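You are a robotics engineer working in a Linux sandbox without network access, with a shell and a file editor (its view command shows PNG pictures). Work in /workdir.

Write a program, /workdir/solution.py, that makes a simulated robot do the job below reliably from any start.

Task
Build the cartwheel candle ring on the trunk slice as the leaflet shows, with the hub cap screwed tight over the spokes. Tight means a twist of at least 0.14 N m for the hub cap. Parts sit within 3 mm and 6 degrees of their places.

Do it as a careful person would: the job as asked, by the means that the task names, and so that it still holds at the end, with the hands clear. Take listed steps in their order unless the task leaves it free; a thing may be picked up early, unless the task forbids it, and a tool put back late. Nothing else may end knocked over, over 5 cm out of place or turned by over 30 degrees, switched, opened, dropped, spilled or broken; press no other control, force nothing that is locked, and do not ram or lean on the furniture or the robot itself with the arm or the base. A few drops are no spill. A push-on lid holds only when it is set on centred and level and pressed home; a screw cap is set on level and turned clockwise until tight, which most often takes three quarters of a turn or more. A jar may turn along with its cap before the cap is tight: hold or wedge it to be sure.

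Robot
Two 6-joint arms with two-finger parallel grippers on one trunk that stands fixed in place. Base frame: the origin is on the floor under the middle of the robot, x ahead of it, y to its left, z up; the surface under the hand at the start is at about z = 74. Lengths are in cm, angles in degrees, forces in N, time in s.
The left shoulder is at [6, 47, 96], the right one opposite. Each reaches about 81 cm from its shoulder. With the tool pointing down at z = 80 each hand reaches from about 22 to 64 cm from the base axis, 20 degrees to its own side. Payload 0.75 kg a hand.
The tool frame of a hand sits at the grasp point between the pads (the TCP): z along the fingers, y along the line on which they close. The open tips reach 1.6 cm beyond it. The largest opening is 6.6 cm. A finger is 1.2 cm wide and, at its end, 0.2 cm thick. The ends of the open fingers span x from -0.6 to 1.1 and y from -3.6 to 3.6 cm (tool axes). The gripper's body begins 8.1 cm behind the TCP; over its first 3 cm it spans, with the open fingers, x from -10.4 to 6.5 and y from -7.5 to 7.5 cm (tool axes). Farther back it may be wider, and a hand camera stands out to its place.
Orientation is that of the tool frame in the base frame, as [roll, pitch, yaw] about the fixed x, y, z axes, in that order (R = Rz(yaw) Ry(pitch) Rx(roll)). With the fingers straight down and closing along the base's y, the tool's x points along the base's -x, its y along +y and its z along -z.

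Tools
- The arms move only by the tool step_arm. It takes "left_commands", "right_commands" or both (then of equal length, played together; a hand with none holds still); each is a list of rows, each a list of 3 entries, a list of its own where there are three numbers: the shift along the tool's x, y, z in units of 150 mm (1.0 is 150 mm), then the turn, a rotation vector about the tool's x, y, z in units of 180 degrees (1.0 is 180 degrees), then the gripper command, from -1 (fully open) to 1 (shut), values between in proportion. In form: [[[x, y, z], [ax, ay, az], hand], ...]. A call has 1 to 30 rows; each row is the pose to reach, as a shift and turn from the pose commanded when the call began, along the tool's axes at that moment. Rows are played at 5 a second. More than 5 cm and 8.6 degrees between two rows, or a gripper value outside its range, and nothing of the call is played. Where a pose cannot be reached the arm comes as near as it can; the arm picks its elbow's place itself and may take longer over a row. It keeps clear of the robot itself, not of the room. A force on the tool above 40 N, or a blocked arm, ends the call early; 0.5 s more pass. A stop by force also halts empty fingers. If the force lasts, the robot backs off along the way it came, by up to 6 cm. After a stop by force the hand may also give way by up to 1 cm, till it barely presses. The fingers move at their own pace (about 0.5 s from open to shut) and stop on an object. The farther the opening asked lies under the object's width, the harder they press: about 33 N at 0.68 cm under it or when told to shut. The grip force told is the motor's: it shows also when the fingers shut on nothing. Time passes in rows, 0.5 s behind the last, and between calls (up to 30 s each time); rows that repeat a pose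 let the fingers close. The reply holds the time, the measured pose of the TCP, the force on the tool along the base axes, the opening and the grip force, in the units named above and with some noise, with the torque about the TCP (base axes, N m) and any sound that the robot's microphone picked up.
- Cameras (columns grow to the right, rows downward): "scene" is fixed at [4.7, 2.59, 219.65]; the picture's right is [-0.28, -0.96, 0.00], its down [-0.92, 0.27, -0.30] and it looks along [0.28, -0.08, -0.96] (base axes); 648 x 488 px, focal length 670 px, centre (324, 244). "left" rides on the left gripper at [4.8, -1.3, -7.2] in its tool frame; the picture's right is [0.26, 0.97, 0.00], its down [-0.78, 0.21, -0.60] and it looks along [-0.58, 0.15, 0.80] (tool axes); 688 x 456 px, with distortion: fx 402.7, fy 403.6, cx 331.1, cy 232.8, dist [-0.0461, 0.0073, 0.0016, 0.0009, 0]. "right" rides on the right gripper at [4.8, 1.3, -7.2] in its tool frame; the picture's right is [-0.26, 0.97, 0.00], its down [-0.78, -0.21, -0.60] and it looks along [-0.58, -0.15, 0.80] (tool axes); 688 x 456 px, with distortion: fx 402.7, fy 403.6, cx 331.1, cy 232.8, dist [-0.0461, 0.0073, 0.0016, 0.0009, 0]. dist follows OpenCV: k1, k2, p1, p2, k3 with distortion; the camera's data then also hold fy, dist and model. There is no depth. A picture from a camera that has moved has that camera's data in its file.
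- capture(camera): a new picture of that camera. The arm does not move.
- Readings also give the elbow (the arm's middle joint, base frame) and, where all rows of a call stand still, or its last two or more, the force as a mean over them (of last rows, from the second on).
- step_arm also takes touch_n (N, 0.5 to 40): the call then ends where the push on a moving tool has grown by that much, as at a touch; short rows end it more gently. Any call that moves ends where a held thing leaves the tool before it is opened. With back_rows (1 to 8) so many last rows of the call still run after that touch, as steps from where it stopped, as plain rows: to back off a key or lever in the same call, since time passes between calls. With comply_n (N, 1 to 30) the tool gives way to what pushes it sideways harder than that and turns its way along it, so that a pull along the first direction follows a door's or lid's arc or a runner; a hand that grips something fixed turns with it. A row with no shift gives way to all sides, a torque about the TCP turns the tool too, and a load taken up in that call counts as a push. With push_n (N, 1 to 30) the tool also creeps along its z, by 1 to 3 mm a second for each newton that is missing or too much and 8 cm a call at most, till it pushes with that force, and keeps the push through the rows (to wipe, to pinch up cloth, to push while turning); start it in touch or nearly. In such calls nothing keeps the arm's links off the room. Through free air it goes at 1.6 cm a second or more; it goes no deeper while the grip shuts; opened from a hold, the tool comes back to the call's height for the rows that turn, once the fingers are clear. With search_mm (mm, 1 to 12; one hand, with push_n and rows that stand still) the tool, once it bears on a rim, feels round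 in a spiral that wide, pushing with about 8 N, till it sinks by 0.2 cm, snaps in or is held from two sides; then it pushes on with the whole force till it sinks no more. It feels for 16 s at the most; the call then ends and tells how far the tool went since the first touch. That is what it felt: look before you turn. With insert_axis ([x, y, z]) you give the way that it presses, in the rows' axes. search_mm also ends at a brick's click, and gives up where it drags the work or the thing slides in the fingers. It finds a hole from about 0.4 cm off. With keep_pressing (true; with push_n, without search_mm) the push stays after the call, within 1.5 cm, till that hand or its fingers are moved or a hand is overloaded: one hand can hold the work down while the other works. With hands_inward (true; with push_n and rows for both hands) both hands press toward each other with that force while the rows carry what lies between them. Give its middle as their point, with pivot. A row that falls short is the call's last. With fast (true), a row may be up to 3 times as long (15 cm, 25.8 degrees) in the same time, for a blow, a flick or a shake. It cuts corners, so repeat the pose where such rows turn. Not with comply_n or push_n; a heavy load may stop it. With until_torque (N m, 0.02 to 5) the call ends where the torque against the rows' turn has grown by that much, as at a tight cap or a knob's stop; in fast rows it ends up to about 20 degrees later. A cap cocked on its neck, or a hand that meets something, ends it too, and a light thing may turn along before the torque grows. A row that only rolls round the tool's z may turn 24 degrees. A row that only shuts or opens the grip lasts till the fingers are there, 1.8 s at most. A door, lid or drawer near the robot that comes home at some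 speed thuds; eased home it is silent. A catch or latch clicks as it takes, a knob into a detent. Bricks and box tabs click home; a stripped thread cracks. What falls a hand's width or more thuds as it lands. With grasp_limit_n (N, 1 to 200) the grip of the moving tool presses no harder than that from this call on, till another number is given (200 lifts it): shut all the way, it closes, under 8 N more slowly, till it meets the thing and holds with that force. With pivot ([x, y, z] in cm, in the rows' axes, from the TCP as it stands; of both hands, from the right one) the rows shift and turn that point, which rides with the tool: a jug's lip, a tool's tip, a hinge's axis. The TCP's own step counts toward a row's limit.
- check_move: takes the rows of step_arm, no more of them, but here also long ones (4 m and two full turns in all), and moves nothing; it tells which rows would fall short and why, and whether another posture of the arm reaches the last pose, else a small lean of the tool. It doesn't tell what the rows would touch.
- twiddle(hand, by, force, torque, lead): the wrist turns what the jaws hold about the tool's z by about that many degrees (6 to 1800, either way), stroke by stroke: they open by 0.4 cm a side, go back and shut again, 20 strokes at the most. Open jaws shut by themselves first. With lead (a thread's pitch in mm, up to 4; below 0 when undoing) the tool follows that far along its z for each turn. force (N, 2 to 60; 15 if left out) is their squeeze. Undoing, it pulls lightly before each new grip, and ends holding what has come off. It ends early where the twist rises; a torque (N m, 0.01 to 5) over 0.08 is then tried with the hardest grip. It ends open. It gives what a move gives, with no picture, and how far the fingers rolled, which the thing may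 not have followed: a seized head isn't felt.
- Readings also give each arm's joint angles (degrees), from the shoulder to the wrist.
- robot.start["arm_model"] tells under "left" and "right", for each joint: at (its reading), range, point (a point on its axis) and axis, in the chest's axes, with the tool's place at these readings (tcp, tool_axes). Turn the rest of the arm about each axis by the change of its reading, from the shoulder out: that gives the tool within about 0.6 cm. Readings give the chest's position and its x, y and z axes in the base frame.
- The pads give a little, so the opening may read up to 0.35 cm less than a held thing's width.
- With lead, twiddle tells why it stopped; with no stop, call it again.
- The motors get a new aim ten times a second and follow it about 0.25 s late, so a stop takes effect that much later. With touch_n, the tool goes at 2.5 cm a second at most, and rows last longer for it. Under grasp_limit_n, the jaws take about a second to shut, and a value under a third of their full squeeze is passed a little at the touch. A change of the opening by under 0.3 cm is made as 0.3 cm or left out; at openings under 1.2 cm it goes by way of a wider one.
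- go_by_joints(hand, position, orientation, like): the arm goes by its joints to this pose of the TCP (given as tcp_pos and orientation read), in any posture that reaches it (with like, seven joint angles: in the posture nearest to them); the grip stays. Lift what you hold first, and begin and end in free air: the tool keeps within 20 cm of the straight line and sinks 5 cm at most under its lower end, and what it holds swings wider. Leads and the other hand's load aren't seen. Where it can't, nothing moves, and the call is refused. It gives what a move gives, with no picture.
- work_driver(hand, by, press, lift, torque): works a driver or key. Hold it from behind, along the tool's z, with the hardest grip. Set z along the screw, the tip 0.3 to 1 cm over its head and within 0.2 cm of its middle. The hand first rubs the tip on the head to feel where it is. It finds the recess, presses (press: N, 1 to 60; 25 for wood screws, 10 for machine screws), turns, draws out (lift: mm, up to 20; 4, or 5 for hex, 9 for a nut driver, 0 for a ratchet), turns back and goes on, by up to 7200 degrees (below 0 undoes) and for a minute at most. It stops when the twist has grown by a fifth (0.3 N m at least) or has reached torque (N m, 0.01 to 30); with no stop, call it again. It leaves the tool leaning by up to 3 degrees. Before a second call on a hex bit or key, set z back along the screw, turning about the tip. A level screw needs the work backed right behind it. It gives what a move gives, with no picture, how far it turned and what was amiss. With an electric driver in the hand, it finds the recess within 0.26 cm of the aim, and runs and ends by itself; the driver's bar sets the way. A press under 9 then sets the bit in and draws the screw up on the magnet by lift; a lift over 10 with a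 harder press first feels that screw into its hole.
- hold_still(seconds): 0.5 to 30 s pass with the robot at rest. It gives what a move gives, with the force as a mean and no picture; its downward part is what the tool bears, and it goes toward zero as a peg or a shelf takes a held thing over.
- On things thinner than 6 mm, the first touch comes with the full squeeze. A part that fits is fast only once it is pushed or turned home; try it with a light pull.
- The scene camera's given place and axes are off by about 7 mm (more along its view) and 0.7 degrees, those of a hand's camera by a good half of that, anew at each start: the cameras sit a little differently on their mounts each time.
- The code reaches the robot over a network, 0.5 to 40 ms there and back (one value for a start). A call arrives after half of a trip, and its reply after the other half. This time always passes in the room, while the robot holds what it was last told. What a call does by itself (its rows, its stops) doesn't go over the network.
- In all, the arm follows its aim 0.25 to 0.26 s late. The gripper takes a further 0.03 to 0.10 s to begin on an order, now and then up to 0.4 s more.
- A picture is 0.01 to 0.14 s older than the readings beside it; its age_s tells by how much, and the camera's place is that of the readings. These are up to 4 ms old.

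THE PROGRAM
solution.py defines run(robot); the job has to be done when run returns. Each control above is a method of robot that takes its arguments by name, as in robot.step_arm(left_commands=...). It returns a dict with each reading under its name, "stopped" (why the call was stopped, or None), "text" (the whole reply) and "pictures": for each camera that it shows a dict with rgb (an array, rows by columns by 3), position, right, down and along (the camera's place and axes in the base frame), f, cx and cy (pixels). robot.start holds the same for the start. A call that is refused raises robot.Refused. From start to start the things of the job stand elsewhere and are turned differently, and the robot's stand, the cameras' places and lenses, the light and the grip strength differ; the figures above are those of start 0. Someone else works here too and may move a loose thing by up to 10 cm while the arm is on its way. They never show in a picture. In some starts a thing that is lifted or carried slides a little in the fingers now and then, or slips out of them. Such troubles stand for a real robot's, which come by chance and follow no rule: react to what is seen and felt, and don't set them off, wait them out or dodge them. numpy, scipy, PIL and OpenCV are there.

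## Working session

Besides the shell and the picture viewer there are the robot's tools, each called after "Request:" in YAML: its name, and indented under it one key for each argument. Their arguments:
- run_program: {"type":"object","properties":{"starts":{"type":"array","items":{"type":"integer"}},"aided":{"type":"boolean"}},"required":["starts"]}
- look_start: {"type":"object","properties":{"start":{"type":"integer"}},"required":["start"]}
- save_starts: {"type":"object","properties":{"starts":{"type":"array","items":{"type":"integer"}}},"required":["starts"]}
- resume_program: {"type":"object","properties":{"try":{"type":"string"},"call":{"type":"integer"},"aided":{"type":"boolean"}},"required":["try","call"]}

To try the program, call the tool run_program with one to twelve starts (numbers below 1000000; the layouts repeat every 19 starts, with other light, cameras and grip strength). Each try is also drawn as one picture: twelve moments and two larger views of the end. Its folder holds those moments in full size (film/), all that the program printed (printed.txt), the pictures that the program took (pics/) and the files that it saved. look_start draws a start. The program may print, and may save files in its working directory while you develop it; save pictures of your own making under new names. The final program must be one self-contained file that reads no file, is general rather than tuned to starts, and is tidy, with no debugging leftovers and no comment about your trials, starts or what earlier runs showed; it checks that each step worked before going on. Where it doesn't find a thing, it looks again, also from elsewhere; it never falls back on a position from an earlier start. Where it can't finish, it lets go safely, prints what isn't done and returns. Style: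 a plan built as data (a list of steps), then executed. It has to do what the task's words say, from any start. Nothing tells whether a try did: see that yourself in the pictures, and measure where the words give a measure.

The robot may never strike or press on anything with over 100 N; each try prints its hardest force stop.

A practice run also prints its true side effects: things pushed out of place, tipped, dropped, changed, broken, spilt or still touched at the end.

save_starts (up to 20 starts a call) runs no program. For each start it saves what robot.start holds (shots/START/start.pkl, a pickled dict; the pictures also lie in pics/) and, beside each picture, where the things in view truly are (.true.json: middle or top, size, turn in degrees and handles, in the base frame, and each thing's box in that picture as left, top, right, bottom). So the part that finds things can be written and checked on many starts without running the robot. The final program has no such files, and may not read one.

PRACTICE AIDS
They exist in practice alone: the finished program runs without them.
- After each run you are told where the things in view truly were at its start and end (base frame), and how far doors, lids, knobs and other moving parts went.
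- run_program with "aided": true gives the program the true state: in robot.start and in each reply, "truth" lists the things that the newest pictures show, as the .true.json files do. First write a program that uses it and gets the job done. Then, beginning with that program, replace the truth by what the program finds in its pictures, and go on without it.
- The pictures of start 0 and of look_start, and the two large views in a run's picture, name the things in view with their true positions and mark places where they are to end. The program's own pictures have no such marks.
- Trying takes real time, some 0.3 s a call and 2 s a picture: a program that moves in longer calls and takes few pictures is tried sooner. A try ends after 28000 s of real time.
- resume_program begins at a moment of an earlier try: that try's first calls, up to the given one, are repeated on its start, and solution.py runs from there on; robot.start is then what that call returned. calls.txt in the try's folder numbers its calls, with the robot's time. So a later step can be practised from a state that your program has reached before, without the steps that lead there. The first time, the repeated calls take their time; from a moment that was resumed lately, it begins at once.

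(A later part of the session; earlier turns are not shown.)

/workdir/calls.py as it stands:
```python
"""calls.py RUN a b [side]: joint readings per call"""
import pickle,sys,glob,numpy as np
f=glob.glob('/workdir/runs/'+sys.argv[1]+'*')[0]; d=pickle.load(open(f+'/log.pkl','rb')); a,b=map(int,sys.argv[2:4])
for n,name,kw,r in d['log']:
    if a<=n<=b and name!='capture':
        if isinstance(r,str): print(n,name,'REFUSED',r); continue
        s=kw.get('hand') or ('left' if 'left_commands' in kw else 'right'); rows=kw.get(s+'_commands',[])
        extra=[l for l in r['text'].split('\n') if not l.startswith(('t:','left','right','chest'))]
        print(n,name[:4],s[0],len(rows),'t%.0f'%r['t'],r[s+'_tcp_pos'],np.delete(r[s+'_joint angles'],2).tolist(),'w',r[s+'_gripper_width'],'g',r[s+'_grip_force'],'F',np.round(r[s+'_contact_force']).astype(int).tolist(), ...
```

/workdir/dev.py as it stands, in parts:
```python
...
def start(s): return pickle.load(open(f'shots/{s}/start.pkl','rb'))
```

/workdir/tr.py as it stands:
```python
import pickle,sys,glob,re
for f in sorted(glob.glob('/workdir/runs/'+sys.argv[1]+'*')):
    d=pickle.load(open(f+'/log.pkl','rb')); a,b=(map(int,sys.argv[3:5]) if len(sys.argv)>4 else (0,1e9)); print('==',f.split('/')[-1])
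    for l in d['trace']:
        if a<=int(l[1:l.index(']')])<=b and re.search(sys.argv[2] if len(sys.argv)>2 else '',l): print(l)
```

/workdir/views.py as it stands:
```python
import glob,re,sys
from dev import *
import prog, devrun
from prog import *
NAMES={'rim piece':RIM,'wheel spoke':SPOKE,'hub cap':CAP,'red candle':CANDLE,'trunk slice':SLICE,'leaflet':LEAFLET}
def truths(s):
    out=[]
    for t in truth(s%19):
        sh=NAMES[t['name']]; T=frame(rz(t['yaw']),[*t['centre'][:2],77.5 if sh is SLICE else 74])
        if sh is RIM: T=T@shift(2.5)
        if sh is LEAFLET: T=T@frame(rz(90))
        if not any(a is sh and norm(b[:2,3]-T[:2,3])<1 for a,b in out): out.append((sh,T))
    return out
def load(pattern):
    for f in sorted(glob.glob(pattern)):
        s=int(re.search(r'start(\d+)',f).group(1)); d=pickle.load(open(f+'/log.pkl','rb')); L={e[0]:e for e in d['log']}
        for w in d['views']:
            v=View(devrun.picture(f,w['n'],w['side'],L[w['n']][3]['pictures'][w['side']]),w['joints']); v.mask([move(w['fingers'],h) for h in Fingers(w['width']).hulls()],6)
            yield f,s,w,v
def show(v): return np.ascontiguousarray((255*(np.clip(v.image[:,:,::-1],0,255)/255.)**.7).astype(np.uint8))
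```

Request:
run_program:
  starts: [23,36,20,33,28,24]

```text
start 23: the program ran to its end; ended at 1006 s after 617 calls; force stops 1, the hardest at 40 N; side effects: none; picture: runs/026_start23/film.png
truly, at the start (base frame, cm): trunk slice middle [52.4, 5.6, 77.5], turned -93.0 degrees; rim piece middle [34.1, 35.4, 76.0], turned 3.0 degrees; red candle middle [48.4, -34.1, 77.6], turned -173.0 degrees; rim piece middle [44.6, 39.3, 76.0], turned -2.0 degrees; red candle middle [51.0, -24.5, 77.6], turned -125.0 degrees; rim piece middle [65.9, 40.5, 76.0], turned -25.0 degrees; red candle middle [67.0, -40.3, 77.6], turned 67.0 degrees; wheel spoke middle [30.5, -7.1, 74.6], turned 103.0 degrees; wheel spoke middle [37.8, -18.7, 74.6], turned -79.0 degrees; wheel spoke middle [36.6, -33.8, 74.6], turned -33.0 degrees; wheel spoke middle [28.8, -26.9, 74.6], turned 102.0 degrees; wheel spoke middle [44.3, -17.7, 74.6], turned -126.0 degrees; wheel spoke middle [58.0, -18.5, 74.6], turned -99.0 degrees; hub cap middle [56.4, -37.4, 75.3], turned -85.0 degrees
truly, at the end (base frame, cm): trunk slice middle [40.7, -3.0, 77.5], turned -92.0 degrees; rim piece middle [36.2, 5.1, 79.4], turned 119.0 degrees; red candle middle [35.0, 7.3, 83.2], turned -100.0 degrees; rim piece middle [50.0, -3.3, 79.4], turned -1.0 degrees; red candle middle [34.6, -13.1, 83.2], turned -97.0 degrees; rim piece middle [35.9, -11.0, 79.4], turned -121.0 degrees; red candle middle [52.6, -3.3, 83.2], turned 110.0 degrees; wheel spoke middle [34.8, -6.2, 79.0], turned 29.0 degrees; wheel spoke middle [40.6, -9.8, 79.0], turned 89.0 degrees; wheel spoke middle [46.5, -6.5, 79.0], turned -31.0 degrees; wheel spoke middle [35.0, 0.4, 79.0], turned 149.0 degrees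; wheel spoke middle [40.9, 3.7, 79.0], turned -91.0 degrees; wheel spoke middle [46.7, 0.2, 79.0], turned -151.0 degrees; hub cap middle [40.7, -3.0, 81.0], turned -35.0 degrees
trying again: the slice has been moved
   [255] STOP stopped in row 4 (right hand): the force on the tool passed its limit at 40 N (the readings are from after the stop); the commanded pose is now the measured one
trying again: the right arm was stopped: stopped in row 4 (right hand): the force on the tool passed its limit at 40 N (the readings are from after the stop); the commanded pose is now the measured one
   [521] STOP stopped in row 15 (right hand): the torque grew by the amount asked; the commanded pose is now the measured one
   [530] STOP stopped in row 6 (right hand): the torque grew by the amount asked; the commanded pose is now the measured one
the candle ring is built
calls 617 pics 162 simt 1006 real 975 cpu 31

start 36: the program ran to its end; ended at 365 s after 246 calls; force stops 0; side effects: none; picture: runs/026_start36/film.png
truly, at the start (base frame, cm): trunk slice middle [60.1, -6.6, 77.5], turned -85.0 degrees; rim piece middle [42.5, 25.8, 76.0], turned -4.0 degrees; red candle middle [43.3, -42.6, 77.6], turned 123.0 degrees; rim piece middle [56.3, 27.4, 76.0], turned 14.0 degrees; red candle middle [37.9, -47.0, 77.6], turned 130.0 degrees; rim piece middle [71.9, 29.6, 76.0], turned -171.0 degrees; red candle middle [38.9, -13.2, 77.6], turned 62.0 degrees; wheel spoke middle [61.9, -40.0, 74.6], turned 5.0 degrees; wheel spoke middle [41.3, -32.3, 74.6], turned 169.0 degrees; wheel spoke middle [42.4, -28.1, 74.6], turned -6.0 degrees; wheel spoke middle [69.3, -30.5, 74.6], turned -58.0 degrees; wheel spoke middle [59.1, -32.3, 74.6], turned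 -159.0 degrees; wheel spoke middle [50.2, -49.3, 74.6], turned -72.0 degrees; hub cap middle [74.9, -49.7, 75.3], turned 99.0 degrees
truly, at the end (base frame, cm): trunk slice middle [51.9, -2.0, 77.5], turned -88.0 degrees; rim piece middle [51.3, 53.1, 76.0], turned 101.0 degrees; red candle middle [43.3, -42.6, 77.6], turned 123.0 degrees; rim piece middle [50.4, 32.1, 76.0], turned 75.0 degrees; red candle middle [37.9, -47.0, 77.6], turned 130.0 degrees; rim piece middle [46.9, 5.8, 79.4], turned 122.0 degrees; red candle middle [41.4, -60.1, 77.6], turned -5.0 degrees; wheel spoke middle [61.9, -40.0, 74.6], turned 5.0 degrees; wheel spoke middle [41.3, -32.3, 74.6], turned 169.0 degrees; wheel spoke middle [42.4, -28.1, 74.6], turned -6.0 degrees; wheel spoke middle [69.3, -30.5, 74.6], turned -58.0 degrees; wheel spoke middle [59.1, -32.3, 74.6], turned -159.0 degrees; wheel spoke middle [50.2, -49.3, 74.6], turned -72.0 degrees; hub cap middle [74.9, -49.7, 75.3], turned 99.0 degrees; leaflet middle [89.2, -3.7, 87.3], turned -90.0 degrees
   [131] STOP stopped in row 19 (right hand): the held thing left the tool; the commanded pose is now the measured one
trying again: the right arm was stopped: stopped in row 19 (right hand): the held thing left the tool; the commanded pose is now the measured one
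trying again: the slice has been moved
   [152] STOP stopped in row 7 (left hand): the held thing left the tool; the commanded pose is now the measured one
trying again: the left arm was stopped: stopped in row 7 (left hand): the held thing left the tool; the commanded pose is now the measured one
trying again: the slice has been moved
   [184] STOP stopped in row 9 (left hand): the held thing left the tool; the commanded pose is now the measured one
trying again: the left arm was stopped: stopped in row 9 (left hand): the held thing left the tool; the commanded pose is now the measured one
trying again: the slice has been moved
   [199] STOP stopped in row 9 (left hand): the held thing left the tool; the commanded pose is now the measured one
trying again: the left arm was stopped: stopped in row 9 (left hand): the held thing left the tool; the commanded pose is now the measured one
trying again: the slice has been moved
   [215] STOP stopped in row 6 (left hand): the held thing left the tool; the commanded pose is now the measured one
trying again: the left arm was stopped: stopped in row 6 (left hand): the held thing left the tool; the commanded pose is now the measured one
trying again: the slice has been moved
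   [230] STOP stopped in row 7 (left hand): the held thing left the tool; the commanded pose is now the measured one
trying again: the left arm was stopped: stopped in row 7 (left hand): the held thing left the tool; the commanded pose is now the measured one
trying again: the slice has been moved
   [243] STOP stopped in row 7 (left hand): the held thing left the tool; the commanded pose is now the measured one
trying again: the left arm was stopped: stopped in row 7 (left hand): the held thing left the tool; the commanded pose is now the measured one
stopped: a rim piece could not be fitted; not done: fit rim piece 2 of 3, fit rim piece 3 of 3, fit spoke 1 of 6, fit spoke 2 of 6, fit spoke 3 of 6, fit spoke 4 of 6, fit spoke 5 of 6, fit spoke 6 of 6, fit hub cap 1 of 1, tighten the hub cap, fit candle 1 of 3, fit candle 2 of 3, fit candle 3 of 3, check the wheel
calls 246 pics 72 simt 365 real 260 cpu 30

start 20: the program ran to its end; ended at 839 s after 538 calls; force stops 0; side effects: none; picture: runs/026_start20/film.png
truly, at the start (base frame, cm): trunk slice middle [44.7, 0.2, 77.5], turned -95.0 degrees; rim piece middle [32.5, 35.3, 76.0], turned -2.0 degrees; red candle middle [48.5, -40.5, 77.6], turned -51.0 degrees; rim piece middle [46.2, 34.1, 76.0], turned -6.0 degrees; red candle middle [40.7, -39.6, 77.6], turned -70.0 degrees; rim piece middle [63.0, 33.3, 76.0], turned -174.0 degrees; red candle middle [58.5, -26.6, 77.6], turned -63.0 degrees; wheel spoke middle [33.8, -22.2, 74.6], turned 143.0 degrees; wheel spoke middle [49.3, -48.9, 74.6], turned 73.0 degrees; wheel spoke middle [67.1, -21.6, 74.6], turned -94.0 degrees; wheel spoke middle [72.6, -32.5, 74.6], turned 65.0 degrees; wheel spoke middle [32.6, -46.6, 74.6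], turned -134.0 degrees; wheel spoke middle [38.4, -33.4, 74.6], turned -2.0 degrees; hub cap middle [60.2, -47.1, 75.3], turned 169.0 degrees
truly, at the end (base frame, cm): trunk slice middle [41.8, -3.4, 77.5], turned -95.0 degrees; rim piece middle [51.1, -4.1, 79.4], turned -5.0 degrees; red candle middle [36.8, 7.5, 83.2], turned -40.0 degrees; rim piece middle [36.5, -11.0, 79.4], turned -125.0 degrees; red candle middle [53.6, -4.3, 83.2], turned 120.0 degrees; rim piece middle [37.9, 5.1, 79.4], turned 115.0 degrees; red candle middle [35.1, -13.0, 83.2], turned -15.0 degrees; wheel spoke middle [35.7, -6.2, 79.0], turned -155.0 degrees; wheel spoke middle [47.4, -7.2, 79.0], turned -35.0 degrees; wheel spoke middle [42.5, 3.5, 79.0], turned -95.0 degrees; wheel spoke middle [48.0, -0.4, 79.0], turned 25.0 degrees; wheel spoke middle [36.4, 0.6, 79.0], turned 145.0 degrees; wheel spoke middle [41.2, -10.1, 79.0], turned 86.0 degrees; hub cap middle [41.8, -3.4, 81.0], turned -130.0 degrees
   [442] STOP stopped in row 15 (right hand): the torque grew by the amount asked; the commanded pose is now the measured one
   [451] STOP stopped in row 5 (right hand): the torque grew by the amount asked; the commanded pose is now the measured one
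the candle ring is built
calls 538 pics 155 simt 839 real 798 cpu 40

start 33: the program ran to its end; ended at 220 s after 181 calls; force stops 0; side effects: cartwheel felloe is still touched; picture: runs/026_start33/film.png
truly, at the start (base frame, cm): trunk slice middle [54.8, 6.2, 77.5], turned -88.0 degrees; rim piece middle [39.2, 37.9, 76.0], turned 11.0 degrees; red candle middle [34.6, -8.3, 77.6], turned 145.0 degrees; rim piece middle [52.8, 37.2, 76.0], turned -4.0 degrees; red candle middle [36.9, -16.1, 77.6], turned 86.0 degrees; rim piece middle [66.3, 36.3, 76.0], turned 170.0 degrees; red candle middle [43.8, -39.1, 77.6], turned -113.0 degrees; wheel spoke middle [34.1, 2.4, 74.6], turned 84.0 degrees; wheel spoke middle [44.7, -20.6, 74.6], turned 79.0 degrees; wheel spoke middle [47.1, -31.5, 74.6], turned 147.0 degrees; wheel spoke middle [39.0, -46.8, 74.6], turned -135.0 degrees; wheel spoke middle [54.6, -17.4, 74.6], turned -87.0 degrees; wheel spoke middle [35.5, -28.6, 74.6], turned -79.0 degrees; hub cap middle [57.8, -37.4, 75.3], turned -101.0 degrees
truly, at the end (base frame, cm): trunk slice middle [54.8, 6.2, 77.5], turned -88.0 degrees; rim piece middle [39.2, 37.9, 76.0], turned 11.0 degrees; red candle middle [34.6, -8.3, 77.6], turned 145.0 degrees; rim piece middle [40.1, -0.2, 90.8], turned -100.0 degrees; red candle middle [36.9, -16.1, 77.6], turned 86.0 degrees; rim piece middle [49.9, 14.0, 79.4], turned 122.0 degrees; red candle middle [43.8, -39.1, 77.6], turned -113.0 degrees; wheel spoke middle [34.1, 2.4, 74.6], turned 84.0 degrees; wheel spoke middle [44.7, -20.6, 74.6], turned 79.0 degrees; wheel spoke middle [47.1, -31.5, 74.6], turned 147.0 degrees; wheel spoke middle [39.0, -46.8, 74.6], turned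 -135.0 degrees; wheel spoke middle [54.6, -17.4, 74.6], turned -87.0 degrees; wheel spoke middle [35.5, -28.6, 74.6], turned -79.0 degrees; hub cap middle [57.8, -37.4, 75.3], turned -101.0 degrees
trying again: the slice has been moved
trying again: the slice has been moved
trying again: the slice has been moved
trying again: the slice has been moved
trying again: the slice has been moved
trying again: the slice has been moved
trying again: the slice has been moved
trying again: the slice has been moved
trying again: the slice has been moved
trying again: the slice has been moved
trying again: the slice has been moved
trying again: the slice has been moved
trying again: the slice has been moved
trying again: the slice has been moved
trying again: the slice has been moved
stopped: a rim piece could not be fitted; not done: fit rim piece 2 of 3, fit rim piece 3 of 3, fit spoke 1 of 6, fit spoke 2 of 6, fit spoke 3 of 6, fit spoke 4 of 6, fit spoke 5 of 6, fit spoke 6 of 6, fit hub cap 1 of 1, tighten the hub cap, fit candle 1 of 3, fit candle 2 of 3, fit candle 3 of 3, check the wheel
calls 181 pics 73 simt 220 real 174 cpu 14

start 28: the program ran to its end; ended at 1037 s after 665 calls; force stops 0; side effects: none; picture: runs/026_start28/film.png
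truly, at the start (base frame, cm): trunk slice middle [53.0, -10.0, 77.5], turned -90.0 degrees; rim piece middle [38.1, 24.8, 76.0], turned 1.0 degrees; red candle middle [39.9, -48.8, 77.6], turned 43.0 degrees; rim piece middle [52.5, 23.3, 76.0], turned -6.0 degrees; red candle middle [62.6, -41.4, 77.6], turned 174.0 degrees; rim piece middle [64.6, 23.1, 76.0], turned 4.0 degrees; red candle middle [71.1, -30.3, 77.6], turned 31.0 degrees; wheel spoke middle [45.2, -62.8, 74.6], turned -166.0 degrees; wheel spoke middle [68.0, -36.8, 74.6], turned -175.0 degrees; wheel spoke middle [34.2, -7.5, 74.6], turned 86.0 degrees; wheel spoke middle [61.0, -31.3, 74.6], turned 18.0 degrees; wheel spoke middle [55.2, -55.5, 74.6], turned 3.0 degrees; wheel spoke middle [46.8, -32.0, 74.6], turned 62.0 degrees; hub cap middle [37.8, -40.1, 75.3], turned 82.0 degrees
truly, at the end (base frame, cm): trunk slice middle [41.2, -3.9, 77.5], turned -86.0 degrees; rim piece middle [36.0, 3.9, 79.4], turned 123.0 degrees; red candle middle [34.7, 6.0, 83.2], turned 98.0 degrees; rim piece middle [37.0, -12.2, 79.4], turned -116.0 degrees; red candle middle [35.9, -14.4, 83.2], turned -138.0 degrees; rim piece middle [50.5, -3.3, 79.4], turned 4.0 degrees; red candle middle [53.0, -3.1, 83.2], turned 64.0 degrees; wheel spoke middle [35.2, -0.9, 79.0], turned 153.0 degrees; wheel spoke middle [40.7, 2.8, 79.0], turned -87.0 degrees; wheel spoke middle [47.2, -6.9, 79.0], turned -26.0 degrees; wheel spoke middle [35.5, -7.6, 79.0], turned 34.0 degrees; wheel spoke middle [46.9, -0.1, 79.0], turned 34.0 degrees; wheel spoke middle [41.6, -10.7, 79.0], turned 93.0 degrees; hub cap middle [41.2, -3.9, 81.0], turned 121.0 degrees
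   [130] STOP stopped in row 18 (right hand): the arm was blocked; the commanded pose is now the measured one
trying again: the right arm was stopped: stopped in row 18 (right hand): the arm was blocked; the commanded pose is now the measured one
   [142] STOP stopped in row 7 (left hand): the held thing left the tool; the commanded pose is now the measured one
trying again: the left arm was stopped: stopped in row 7 (left hand): the held thing left the tool; the commanded pose is now the measured one
trying again: the slice has been moved
   [156] STOP stopped in row 8 (left hand): the held thing left the tool; the commanded pose is now the measured one
trying again: the left arm was stopped: stopped in row 8 (left hand): the held thing left the tool; the commanded pose is now the measured one
trying again: the left arm finds no place to look from
trying again: the slice has been moved
   [204] STOP stopped in row 11 (left hand): the held thing left the tool; the commanded pose is now the measured one
trying again: the left arm was stopped: stopped in row 11 (left hand): the held thing left the tool; the commanded pose is now the measured one
trying again: the slice has been moved
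trying again: the spoke has been moved
   [563] STOP stopped in row 15 (right hand): the torque grew by the amount asked; the commanded pose is now the measured one
   [572] STOP stopped in row 4 (right hand): the torque grew by the amount asked; the commanded pose is now the measured one
the candle ring is built
calls 665 pics 178 simt 1037 real 947 cpu 41

start 24: the program ran to its end; ended at 223 s after 172 calls; force stops 0; side effects: cartwheel felloe is still touched; picture: runs/026_start24/film.png
truly, at the start (base frame, cm): trunk slice middle [51.1, 1.6, 77.5], turned -87.0 degrees; rim piece middle [33.6, 34.2, 76.0], turned 2.0 degrees; red candle middle [51.6, -44.9, 77.6], turned 102.0 degrees; rim piece middle [44.5, 31.6, 76.0], turned -3.0 degrees; red candle middle [37.6, -37.9, 77.6], turned -101.0 degrees; rim piece middle [61.4, 31.8, 76.0], turned -14.0 degrees; red candle middle [45.8, -40.3, 77.6], turned -165.0 degrees; wheel spoke middle [37.7, -26.1, 74.6], turned -99.0 degrees; wheel spoke middle [50.3, -23.8, 74.6], turned 137.0 degrees; wheel spoke middle [31.0, -26.8, 74.6], turned 97.0 degrees; wheel spoke middle [54.5, -33.5, 74.6], turned -167.0 degrees; wheel spoke middle [42.9, -50.6, 74.6], turned 26.0 degrees; wheel spoke middle [67.7, -24.6, 74.6], turned -151.0 degrees; hub cap middle [71.6, -41.6, 75.3], turned 2.0 degrees
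truly, at the end (base frame, cm): trunk slice middle [51.1, 1.6, 77.5], turned -87.0 degrees; rim piece middle [33.6, 34.2, 76.0], turned 2.0 degrees; red candle middle [51.6, -44.9, 77.6], turned 102.0 degrees; rim piece middle [46.2, 9.4, 79.4], turned 123.0 degrees; red candle middle [37.6, -37.9, 77.6], turned -101.0 degrees; rim piece middle [37.9, -4.2, 91.7], turned -106.0 degrees; red candle middle [45.8, -40.3, 77.6], turned -165.0 degrees; wheel spoke middle [37.7, -26.1, 74.6], turned -99.0 degrees; wheel spoke middle [50.3, -23.8, 74.6], turned 137.0 degrees; wheel spoke middle [31.0, -26.8, 74.6], turned 97.0 degrees; wheel spoke middle [54.5, -33.5, 74.6], turned -167.0 degrees; wheel spoke middle [42.9, -50.6, 74.6], turned 26.0 degrees; wheel spoke middle [67.7, -24.6, 74.6], turned -151.0 degrees; hub cap middle [71.6, -41.6, 75.3], turned 2.0 degrees; leaflet middle [79.9, 3.0, 87.3], turned -91.0 degrees
trying again: the slice has been moved
trying again: the slice has been moved
trying again: the slice has been moved
trying again: the slice has been moved
trying again: the slice has been moved
trying again: the slice has been moved
trying again: the slice has been moved
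trying again: the slice has been moved
trying again: the slice has been moved
trying again: the slice has been moved
trying again: the slice has been moved
trying again: the slice has been moved
trying again: the slice has been moved
trying again: the slice has been moved
trying again: the slice has been moved
stopped: a rim piece could not be fitted; not done: fit rim piece 2 of 3, fit rim piece 3 of 3, fit spoke 1 of 6, fit spoke 2 of 6, fit spoke 3 of 6, fit spoke 4 of 6, fit spoke 5 of 6, fit spoke 6 of 6, fit hub cap 1 of 1, tighten the hub cap, fit candle 1 of 3, fit candle 2 of 3, fit candle 3 of 3, check the wheel
calls 172 pics 69 simt 223 real 179 cpu 13
```

```bash
cd /workdir && python3 tr.py 026_start33 '' 60 112 | cut -c1-140; python3 tr.py 026_start24 '' 78 100 | cut -c1-140
```

```text
== 026_start33
[63] survey ccchrrrssssss [ 30. -62.  98.  68.]
[63] checkpoint rim piece 0 t 75
[63] pick rim piece left [65. 37.] tilt -8 cost 2.1 open 4.8 
[69]     settled (-0.05 0.07 -0.02|-0.0 -0.1 -0.3)
[72]   load 2 w 2.95 (-0.05 -0.01 -0.05|0.4 0.6 0.4) score 0.48/42
[72]  insert at 53
[77]     gap 0.20 -0.00 2.00 | 0.17 -0.00 2.05 F 3
[79]     gap 0.22 0.00 2.10 | 0.18 0.00 2.06 F 4
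[80]     gap 0.14 0.04 0.92 | 0.13 0.04 0.97 F 2
[81]   load 1 w 2.95 (0.00 0.00 -0.01|0.0 -1.5 0.0) score 0.35/30
[81]     gap 0.07 0.04 1.03 | 0.05 0.04 1.08 F 2
[82]     gap -0.17 -0.05 0.14 | -0.20 -0.05 0.14 F 8
[87]  seated True (0.01 -0.01 0.03|0.0 -0.6 0.0) score 0.52/79
[87] checkpoint rim piece 1 t 109
[87] pick rim piece left [57. 37.] tilt -32 cost 5.4 open 4.8 
[95]     settled (0.15 0.03 -0.02|-0.3 0.1 -0.0)
[98]   load 2 w 2.95 (0.05 0.01 0.10|0.0 -0.1 0.2) score 0.39/29
[98]  insert at 68
[100]   wheel by colour False
[103] wheel at [55.94  6.08 77.12 31.99]
[103] RECOVER Failure('the slice has been moved')
[103]  insert at 68
[105]   wheel by colour False
[108] wheel at [55.93  6.09 77.14 32.03]
[108] RECOVER Failure('the slice has been moved')
[108]  insert at 68
[110]   wheel by colour False
== 026_start24
[78]     gap 0.11 0.04 2.02 | 0.10 0.04 2.06 F -0
[79]     gap -0.14 0.02 1.20 | -0.08 0.02 1.25 F 3
[80]     gap -0.14 0.02 1.20 | -0.08 0.02 1.25 F 3
[81]     gap -0.19 0.09 0.05 | -0.09 0.09 0.12 F 6
[86]  seated True (-0.08 -0.05 -0.07|-0.0 -0.2 0.1) score 0.45/85
[86] checkpoint rim piece 1 t 108
[86] pick rim piece left [64. 31.] tilt -32 cost 5.1 open 4.8 
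[94]     settled (0.15 -0.00 -0.11|-0.2 0.2 -0.1)
[97]  insert at 69
[99]   wheel by colour False
```

```bash
cd /workdir && python3 ov.py 026_start33 98 100 103 105 && cp tmp/a.png tmp/b.png; python3 tr.py 026_start36 '' 60 170 | cut -c1-170 | grep -v ' gap'; python3 calls.py 026_start36 124 133;  python3 calls.py 026_start36 148 153
```

```text
== 026_start36
[62] survey ccchrrrssssss [ 34. -73. 103.  62.]
[62] checkpoint rim piece 0 t 75
[62] pick rim piece left [70. 29.] tilt -24 cost 3.9 open 4.8 
[70]     settled (-0.05 -0.14 -0.10|-0.0 0.0 -0.1)
[73]  insert at 65
[86]  seated True (-0.02 -0.00 -0.03|-0.1 -0.2 0.3) score 0.53/72
[86] checkpoint rim piece 1 t 104
[86] pull right [60.01 -7.02] -> [46.01 -0.02] blockers 2
[86] pick candle right [ 39. -13.] tilt 0 cost 2.6 open 4.6 
[92]     settled (-0.02 0.06 0.09|0.1 -0.1 -0.1)
[95]   load 2 w 2.06 (-0.02 -0.02 -0.07|-0.1 -0.2 -0.0) score 0.63/29
[104] set down
[104] checkpoint rim piece 1 t 134
[104] pull right [60.01 -7.02] -> [46.01 -0.02] blockers 1
[104] pick rim piece left [45. 25.] tilt 0 cost 3.2 open 4.8 
[110]     settled (-0.10 -0.02 -0.05|-0.1 -0.2 0.1)
[113]   load 2 w 2.86 (-0.02 0.01 -0.04|0.1 -0.4 0.0) score 0.42/33
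[122] set down
[122] checkpoint rim piece 1 t 165
[122] pull right [60.01 -7.02] -> [46.01 -0.02] blockers 0
[129]     settled (0.02 0.19 0.04|-0.0 0.0 0.1)
[131] JUMP right [48.18 49.67 61.83 -8.51 42.79 17.1 ] [48.13 48.2  61.53 -8.48 42.59 17.  ]
[132] RECOVER Failure('the right arm was stopped: stopped in row 19 (right hand): the held thing left the tool; the commanded pose is now the measured one')
[134] checkpoint rim piece 1 t 188
[134] pull left [50.21 -2.07] -> [46.21 -0.07] blockers 0
[137]   wheel False (-0.00 0.01 0.00|-0.0 -0.0 0.0) score 0.05/12
[139]   wheel False (-0.00 0.00 0.00|-0.0 -0.0 0.0) score 0.04/15
[139] find wheel
[143] wheel at [56.19 -6.88 77.28 32.6 ]
[143] RECOVER Failure('the slice has been moved')
[144] checkpoint rim piece 1 t 204
[144] pull left [56.19 -6.88] -> [46.19  0.12] blockers 0
[150]     settled (-0.38 -0.14 -0.05|0.4 -0.5 -0.4)
[152] JUMP left [-51.97  55.69  59.49  44.11  27.88 -61.81] [-52.09  53.8   59.39  44.32  27.43 -61.94]
[153] RECOVER Failure('the left arm was stopped: stopped in row 7 (left hand): the held thing left the tool; the commanded pose is now the measured one')
[155] checkpoint rim piece 1 t 225
[155] pull left [52.64 -4.49] -> [46.64  2.51] blockers 1
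[155] pick rim piece left [59. 28.] tilt 0 cost 2.8 open 4.8 
[156] JUMP left [-26.62  41.08  63.67   7.88  72.84  -4.97] [-19.96  38.36  62.21  -0.51  84.16   9.59]
[161]     settled (0.08 -0.05 -0.01|-0.0 -0.1 -0.0)
[164]   load 2 w 2.86 (-0.01 0.01 -0.10|0.2 -0.6 0.2) score 0.44/32
124 step r 15 t172 [58.02, -6.97, 86.38] [38.2, 52.1, 48.4, -2.5, 53.3, 3.4] w 2.56 g 0.0 F [-14, -12, 1] 
126 step r 8 t174 [59.71, -5.93, 81.83] [38.0, 61.8, 38.1, -2.4, 54.0, 3.3] w 2.56 g 0.1 F [-20, -15, 1] 
127 step r 5 t176 [59.73, -5.85, 81.97] [38.0, 61.8, 37.9, -2.3, 54.0, 3.2] w 2.56 g 0.1 F [12, 8, -5] 
128 step r 3 t177 [59.72, -5.88, 81.92] [38.0, 61.7, 38.2, -2.3, 53.8, 3.3] w 2.56 g 0.0 F [24, 19, -5] 
129 step r 3 t178 [59.69, -5.92, 81.85] [38.0, 61.6, 38.5, -2.3, 53.6, 3.3] w 2.56 g 0.0 F [23, 19, -4] 
130 step r 3 t179 [59.75, -6.06, 81.89] [37.9, 61.1, 39.6, -2.4, 52.7, 3.3] w 0.74 g 26.2 F [23, 18, 0] 
131 step r 26 t184 [49.77, -1.1, 81.96] [48.2, 49.8, 61.6, -8.4, 42.9, 17.0] w 0.0 g 21.1 F [-2, -1, 0] stopped in row 19 (right hand): the held thing left the tool; the commanded pose is now the measured one
132 go_b r 0 t185 [49.78, -1.06, 81.98] [48.2, 49.9, 61.6, -8.4, 42.7, 16.9] w 0.0 g 20.5 F [8, 8, -1] 
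133 step r 3 t186 [49.81, -1.11, 81.99] [48.2, 49.8, 61.6, -8.6, 42.8, 16.9] w 3.01 g 0.0 F [1, 1, -2] 
148 step l 5 t211 [56.57, -5.53, 81.24] [50.8, 69.2, 32.3, -28.7, 38.7, 43.3] w 2.56 g 0.1 F [18, -23, -7] 
149 step l 3 t212 [56.55, -5.58, 81.35] [50.8, 69.2, 32.2, -28.4, 38.7, 43.1] w 2.56 g 0.1 F [2, -2, -5] 
150 step l 3 t214 [56.6, -5.6, 81.43] [50.8, 69.1, 32.5, -28.8, 38.3, 43.3] w 2.56 g 0.1 F [17, -22, -6] 
151 step l 3 t215 [56.7, -5.49, 81.41] [50.7, 69.0, 32.7, -29.1, 38.1, 43.5] w 0.74 g 26.3 F [18, -23, 0] 
152 step l 16 t217 [53.3, -2.91, 81.59] [52.0, 55.9, 59.2, -43.8, 28.0, 61.5] w 0.0 g 20.3 F [4, -6, 0] stopped in row 7 (left hand): the held thing left the tool; the commanded pose is now the measured one
153 go_b l 0 t221 [53.26, -3.0, 81.6] [52.0, 55.8, 59.5, 135.6, -27.4, -118.0] w 0.0 g 20.6 F [6, -7, -6] 
```

View /workdir/tmp/b.png

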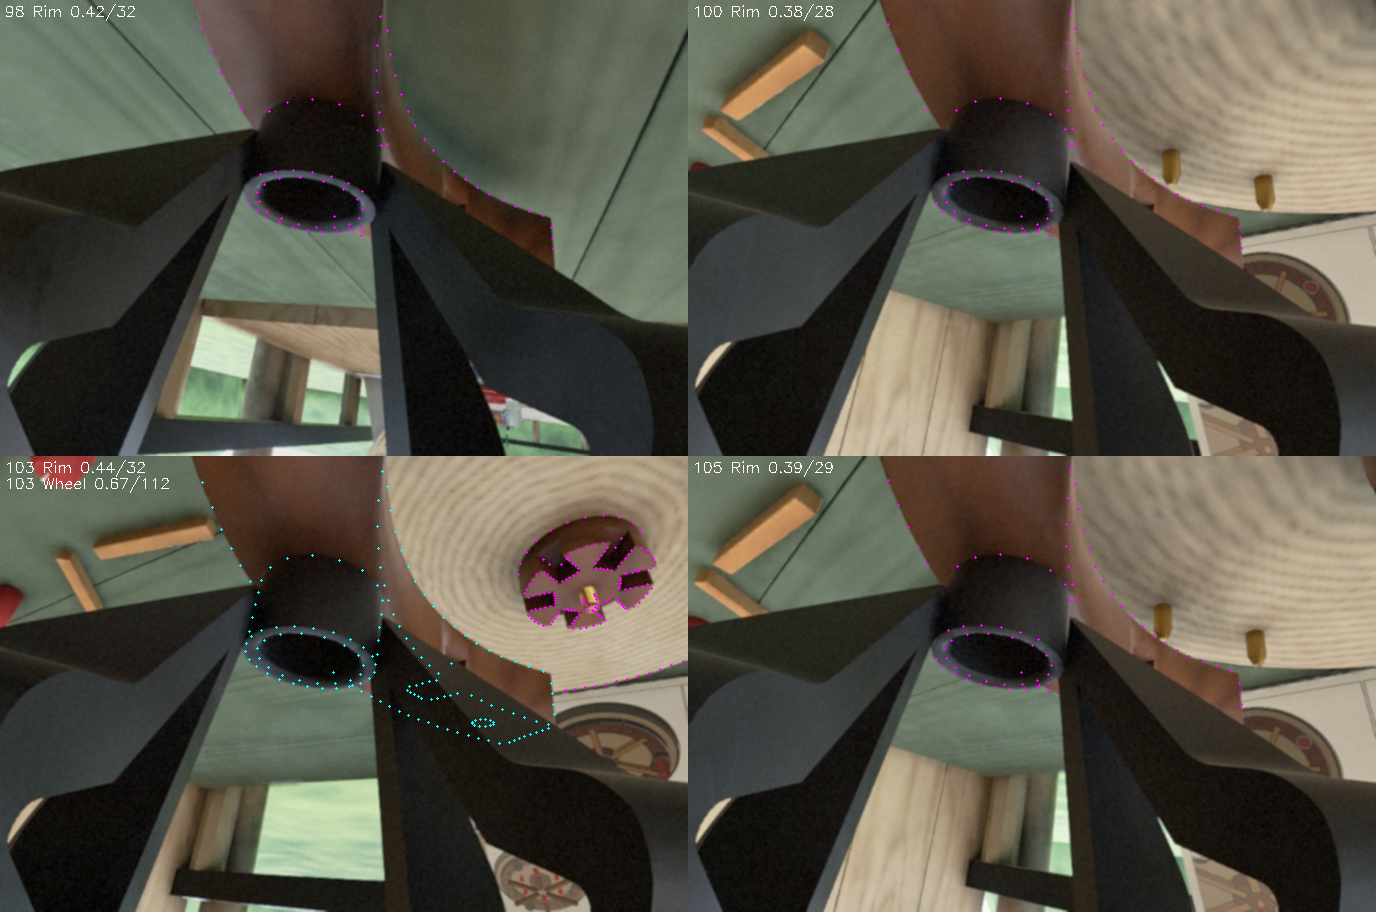

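```bash
cd /workdir && cat > pulls.py <<'E'
import pickle,glob,sys,numpy as np
from prog import *
for f in sorted(glob.glob('runs/'+sys.argv[1]+'*')):
    d=pickle.load(open(f+'/log.pkl','rb')); L=d['log']
    for a,b in zip(L,L[1:]):
        if a[1]=='step_arm' and b[1]=='step_arm' and 'grasp_limit_n' in a[2]:
            s='left' if 'left_commands' in a[2] else 'right'; r=a[3]
            if .4<r[s+'_gripper_width']<.9:
                R=Rotation.from_euler('xyz',r[s+'_orientation'],degrees=True).as_matrix(); c=np.array(b[2][s+'_commands'][-1][0])*15; q=b[3]
                mv=R.T@(np.array(q[s+'_tcp_pos'])-r[s+'_tcp_pos'])
                print(f[5:],a[0],s[0],'tilt %.0f'%np.degrees(np.arccos(-R[2,2])),'g',r[s+'_grip_force'],'w',r[s+'_gripper_width'],q[s+'_gripper_width'],'cmd',c.round(1),'moved',mv.round(1),'dz %.1f'%(q[s+'_tcp_pos'][2]-r[s+'_tcp_pos'][2]),'F',np.round(q[s+'_contact_force']),bool(q['stopped']))
E
python3 pulls.py 026; python3 pulls.py 015; python3 calls.py 026_start28 126 133;  python3 calls.py 026_start23 248 258; python3 tr.py 026_start23 '' 225 262 | cut -c1-150
```

```text
026_start20 169 r tilt 9 g 23.5 w 0.73 0.73 cmd [ 4.3  0.5 -2.5] moved [ 4.6  0.6 -0.8] dz 0.1 F [ 18.  23. -10.] False
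026_start23 134 l tilt 15 g 33.2 w 0.73 0.73 cmd [ 2.8 -0.3 -2.3] moved [ 2.9  0.  -0.8] dz 0.0 F [ 20. -16. -10.] False
026_start23 304 r tilt 33 g 33.5 w 0.72 0.72 cmd [10.7 -1.7 -8.9] moved [11.7 -2.  -7.6] dz -0.1 F [ 15.  18. -12.] False
026_start28 129 r tilt 7 g 23.3 w 0.72 0.74 cmd [ 1.3 14.   2.2] moved [0.1 3.5 0.2] dz -0.1 F [13. 12.  3.] True
026_start28 141 l tilt 39 g 22.9 w 0.72 0.0 cmd [ 7.5 -5.1 -5.8] moved [ 3.1 -2.  -2.6] dz 0.0 F [-2.  2.  1.] True
026_start28 155 l tilt 31 g 23.4 w 0.72 0.0 cmd [ 6.8  0.4 -6. ] moved [ 3.9  0.2 -2.5] dz 0.1 F [-0. -2.  1.] True
026_start28 203 l tilt 32 g 22.7 w 0.72 0.0 cmd [ 5.9  0.4 -5.2] moved [ 3.8  0.3 -2.4] dz 0.1 F [-2.  4.  0.] True
026_start28 259 l tilt 23 g 23.5 w 0.72 0.72 cmd [ 3.9 -0.3 -4. ] moved [ 4.9  0.2 -2.2] dz 0.0 F [ 16. -20. -11.] False
026_start28 297 r tilt 7 g 22.4 w 0.72 0.72 cmd [ 4.6 -2.3 -0.5] moved [ 4.2 -1.2 -0.5] dz 0.0 F [15. 21. -4.] False
026_start36 130 r tilt 27 g 26.2 w 0.74 0.0 cmd [ 6.7 14.1 -3.5] moved [ 4.6  9.8 -2.6] dz 0.1 F [-2. -1.  0.] True
026_start36 151 l tilt 47 g 26.3 w 0.74 0.0 cmd [ 8.6  2.3 -8.6] moved [ 2.7  0.9 -3.2] dz 0.2 F [ 4. -6. -0.] True
026_start36 183 l tilt 39 g 26.3 w 0.74 0.0 cmd [ 8.5 -2.4 -8.8] moved [ 2.8 -0.6 -2.7] dz 0.4 F [ 3. -3.  1.] True
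026_start36 198 l tilt 38 g 26.3 w 0.74 0.0 cmd [ 7.2  3.5 -7.8] moved [ 2.6  1.1 -2.3] dz 0.2 F [-0. -1.  2.] True
026_start36 214 l tilt 40 g 25.7 w 0.72 0.0 cmd [ 7.7 -4.  -6.1] moved [ 2.8 -1.3 -2.2] dz 0.0 F [-3.  3. -1.] True
026_start36 229 l tilt 30 g 25.8 w 0.72 0.0 cmd [ 8.2 -0.2 -4.5] moved [ 3.6  0.  -2.2] dz 0.1 F [ 2. -1. -0.] True
026_start36 242 l tilt 30 g 26.6 w 0.72 0.0 cmd [ 6.5  0.4 -5.4] moved [ 3.4  0.3 -2.1] dz 0.1 F [-0. -0.  0.] True
015_start2 192 r tilt 14 g 33.0 w 0.73 0.73 cmd [ 3.8 -0.4 -2.3] moved [ 4.1 -0.1 -1. ] dz 0.0 F [12. 23. -8.] False
015_start2 265 r tilt 6 g 33.9 w 0.73 0.73 cmd [ 2.2 -1.5 -1.6] moved [ 2.2 -0.3 -0.2] dz -0.0 F [13. 25. -9.] False
127 step r 8 t174 [53.18, -10.15, 81.35] [36.9, 56.4, 46.1, 3.3, 71.0, -6.2] w 2.6 g 0.1 F [-9, -6, 5] 
128 step r 5 t176 [53.13, -10.32, 81.39] [36.9, 56.4, 45.9, 3.0, 71.5, -5.7] w 2.6 g 0.1 F [17, 14, -5] 
129 step r 3 t177 [53.13, -10.32, 81.41] [36.9, 56.4, 46.0, 3.3, 71.5, -5.9] w 0.72 g 23.3 F [18, 14, 0] 
130 step r 19 t181 [50.7, -7.76, 81.34] [41.4, 55.4, 48.1, -0.4, 70.2, 6.4] w 0.74 g 23.2 F [13, 12, 3] stops so far: 1 stopped in row 18 (right hand): the arm was blocked; the commanded pose is now the measured one
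131 go_b r 0 t182 [50.71, -7.76, 81.34] [41.4, 55.3, 48.3, -0.3, 70.0, 6.3] w 0.74 g 23.0 F [13, 10, 3] stops so far: 1
132 step r 3 t183 [51.21, -8.19, 81.38] [40.8, 55.1, 48.5, -0.5, 69.5, 6.2] w 3.01 g 0.0 F [14, 11, 1] stops so far: 1
133 step r 9 t185 [50.93, -8.19, 86.34] [41.0, 51.6, 45.7, -0.5, 75.8, 6.2] w 3.04 g 0.0 F [3, 3, -6] stops so far: 1
248 step r 15 t370 [47.22, -0.45, 82.9] [44.1, 65.8, 25.6, 13.9, 82.4, -45.3] w 1.08 g 32.4 F [5, 5, 2] 
249 step r 5 t371 [47.15, -0.54, 84.06] [44.1, 65.1, 24.7, 13.9, 84.0, -45.7] w 1.08 g 33.1 F [-7, -8, -2] 
250 step r 15 t374 [47.0, -0.57, 82.1] [44.1, 65.3, 28.0, 14.0, 80.9, -45.6] w 1.08 g 33.2 F [17, 17, 2] 
251 step r 6 t376 [47.04, -0.66, 83.76] [44.1, 64.8, 25.8, 13.7, 83.5, -45.3] w 1.08 g 33.1 F [-4, -4, -4] 
252 step r 15 t380 [47.01, -0.53, 82.76] [44.2, 65.4, 26.5, 13.8, 82.2, -45.5] w 1.08 g 33.4 F [-12, -12, 1] 
253 step r 5 t381 [47.2, -0.35, 82.37] [44.2, 66.8, 24.6, 13.8, 82.6, -45.6] w 1.08 g 33.1 F [5, 5, 4] 
255 step r 4 t383 [47.5, -0.08, 82.88] [44.2, 66.6, 24.0, 13.9, 82.0, -45.7] w 1.08 g 32.8 F [8, 9, 1] stops so far: 1, the hardest at 40 N stopped in row 4 (right hand): the force on the tool passed its limit at 40 N (the readings are from after the st
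256 go_b r 0 t384 [47.34, -0.22, 82.29] [44.2, 66.8, 24.7, 13.9, 81.8, -45.6] w 1.08 g 33.1 F [15, 15, -3] stops so far: 1, the hardest at 40 N
257 step r 8 t386 [46.94, -0.97, 86.85] [43.9, 62.5, 24.5, 13.8, 86.9, -44.7] w 1.08 g 33.0 F [18, 18, -2] stops so far: 1, the hardest at 40 N
258 step r 17 t390 [51.04, -49.23, 85.27] [-5.9, 21.3, 103.4, 9.9, 44.4, -7.6] w 1.08 g 33.0 F [13, -1, -3] stops so far: 1, the hardest at 40 N
== 026_start23
[225]     gap -1.51 1.51 0.53 | -1.51 1.54 0.61 F 7
[228]     gap -1.72 1.72 0.79 | -1.72 1.71 0.77 F 0
[230]     gap -1.78 1.82 0.67 | -1.78 1.78 0.63 F 0
[232]     gap -1.66 1.77 0.81 | -1.66 1.80 0.79 F 1
[233]     gap -1.61 1.72 0.92 | -1.61 1.75 0.90 F 1
[234]     gap -1.61 1.71 0.92 | -1.61 1.75 0.90 F 1
[235]     gap -1.37 1.53 0.53 | -1.37 1.54 0.63 F 8
[238]     gap -1.64 1.63 0.77 | -1.64 1.69 0.67 F 1
[240]     gap -1.65 1.66 0.60 | -1.65 1.70 0.51 F 2
[242]     gap -1.51 1.57 0.96 | -1.51 1.60 0.93 F 2
[243]     gap -1.53 1.58 0.63 | -1.53 1.62 0.61 F 0
[244]     gap -1.53 1.57 0.63 | -1.53 1.62 0.61 F 0
[245]     gap -1.40 1.46 0.52 | -1.40 1.48 0.58 F 9
[248]     gap -1.49 1.49 1.37 | -1.49 1.46 1.37 F 2
[250]     gap -1.65 1.73 0.60 | -1.65 1.69 0.54 F 2
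[252]     gap -1.60 1.68 1.26 | -1.60 1.69 1.20 F 1
[253]     gap -1.41 1.49 0.85 | -1.41 1.52 0.83 F 4
[254]     gap -1.41 1.49 0.85 | -1.41 1.52 0.83 F 4
[255] JUMP right [ 44.15  66.33  24.47  13.91  81.83 -45.67] [ 44.25  65.07  23.88  13.95  82.12 -45.57]
[256] RECOVER Failure('the right arm was stopped: stopped in row 4 (right hand): the force on the tool passed its limit at 40 N (the readings are from
[259]   load 4 w 1.08 (0.10 0.06 -0.31|-10.1 2.0 2.6) score 0.44/30
```

```bash
cd /workdir && python3 tr.py 026_start23 '' 200 226 | cut -c1-150; python3 tr.py 026_start23 'pick|seated|pull|set down|RECOVER|load [345]|JUMP' 255 420 | cut -c1-150; python3 -c "
import pickle
s=pickle.load(open('shots/0/start.pkl','rb'))
for k in ('left','right'): print(s['arm_model'][k]['range'])"; python3 - <<'E'
import pickle,glob,re
for f in sorted(glob.glob('/workdir/runs/026*')):
    T=pickle.load(open(f+'/log.pkl','rb'))['trace']; out=[]; n0=None
    for l in T:
        n=int(l[1:l.index(']')])
        if 'insert at' in l and n0 is None: n0=n
        if ' seated' in l and n0: out.append('%d%s'%(n-n0,'' if 'True' in l else '!')); n0=None
    print(f[-12:],' '.join(out))
E
```

```text
== 026_start23
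[202]   load 2 w 1.08 (0.09 -0.11 -0.08|0.1 -0.9 0.3) score 0.49/34
[202]  insert at 64
[204]   load 4 w 1.08 (0.38 -0.02 0.02|5.0 -8.4 -2.9) score 0.38/27
[206]   load 3 w 1.08 (0.00 -0.04 0.10|-0.4 5.2 1.1) score 0.49/35
[206]   wheel True (0.36 0.10 0.49|0.3 -0.2 0.2) score 0.35/107
[207]     gap -0.90 1.24 2.00 | -0.90 1.31 2.05 F 2
[209]     gap -1.15 1.33 1.32 | -1.15 1.33 1.39 F 1
[211]     gap -1.35 1.48 0.74 | -1.35 1.51 0.68 F -0
[212]     gap -1.43 1.49 0.64 | -1.43 1.54 0.58 F 0
[213]     gap -1.43 1.49 0.64 | -1.43 1.54 0.58 F 0
[214]     gap -0.96 1.07 1.22 | -0.96 1.12 1.32 F 5
[216]   load 1 w 1.08 (0.01 -0.00 -0.01|-0.0 -2.1 -0.0) score 0.32/23
[216]   wheel True (-0.23 -0.11 -0.34|-0.2 0.2 -0.1) score 0.36/116
[217]     gap -2.12 1.79 0.81 | -2.12 1.76 0.67 F 1
[220]     gap -1.57 1.54 1.19 | -1.57 1.54 1.21 F 1
[222]     gap -1.66 1.67 0.60 | -1.66 1.64 0.58 F 2
[223]     gap -1.66 1.66 0.60 | -1.66 1.64 0.58 F 2
[224]     gap -1.66 1.64 0.59 | -1.66 1.66 0.59 F 2
[225]     gap -1.51 1.51 0.53 | -1.51 1.54 0.61 F 7
== 026_start23
[255] JUMP right [ 44.15  66.33  24.47  13.91  81.83 -45.67] [ 44.25  65.07  23.88  13.95  82.12 -45.57]
[256] RECOVER Failure('the right arm was stopped: stopped in row 4 (right hand): the force on the tool passed its limit at 40 N (the readings are from
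[259]   load 4 w 1.08 (0.10 0.06 -0.31|-10.1 2.0 2.6) score 0.44/30
[266] set down
[266] pull right [49.44  7.83] -> [40.44 -3.17] blockers 1
[266] pick spoke right [ 38. -19.] tilt -24 cost 4.6 open 3.0 
[291]   load 3 w 1.08 (-0.21 0.01 0.02|0.2 1.9 0.4) score 0.49/32
[297]  seated True (0.01 -0.10 -0.02|-1.2 -0.2 -0.9) score 0.29/26
[297] pull right [49.41  7.77] -> [40.41 -3.23] blockers 0
[310] pick spoke right [ 58. -19.] tilt -8 cost 2.1 open 3.0 
[329]   load 3 w 1.08 (-0.39 -0.00 0.00|0.1 2.7 0.5) score 0.50/34
[335]  seated True (0.03 -0.02 0.07|-0.3 -0.3 -1.2) score 0.33/33
[335] pick spoke right [ 36. -35.] tilt 0 cost 2.5 open 3.0 
[345]   load 3 w 1.08 (-0.10 -0.01 0.20|0.5 -1.9 -0.8) score 0.57/37
[363]   load 3 w 1.08 (0.26 0.03 -0.37|-0.8 7.1 0.4) score 0.56/39
[376]  seated True (0.03 0.02 -0.04|-1.4 -0.2 -0.0) score 0.55/44
[376] pick spoke right [ 51. -51.] tilt -8 cost 2.8 open 3.0 
[387]   load 3 w 1.08 (0.04 -0.01 -0.24|-0.2 1.6 0.5) score 0.46/32
[389]   load 3 w 1.08 (0.34 0.00 -0.09|0.4 -1.6 -0.3) score 0.59/42
[404]  seated True (-0.00 -0.20 0.08|-0.3 0.2 0.6) score 0.52/46
[404] pick spoke right [ 28. -27.] tilt 0 cost 2.9 open 3.0 
[416]   load 4 w 1.08 (0.24 -0.01 -0.26|-0.9 0.9 0.5) score 0.55/35
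[[-175.0, 175.0], [-104.0, 70.0], [0.0, 0.0], [2.0, 178.0], [-175.0, 175.0], [-105.0, 126.0], [-175.0, 175.0]]
[[-175.0, 175.0], [-104.0, 70.0], [0.0, 0.0], [2.0, 178.0], [-175.0, 175.0], [-105.0, 126.0], [-175.0, 175.0]]
/026_start20 15 13 23 31 13 15 30 17 22 17 13 23 14
/026_start23 15 28 13 17 95 17 31 17 42 17 13 15 17
/026_start24 13
/026_start28 13 83 15 43 17 17 17 17 17 13 13 24 17
/026_start33 15
/026_start36 13
```

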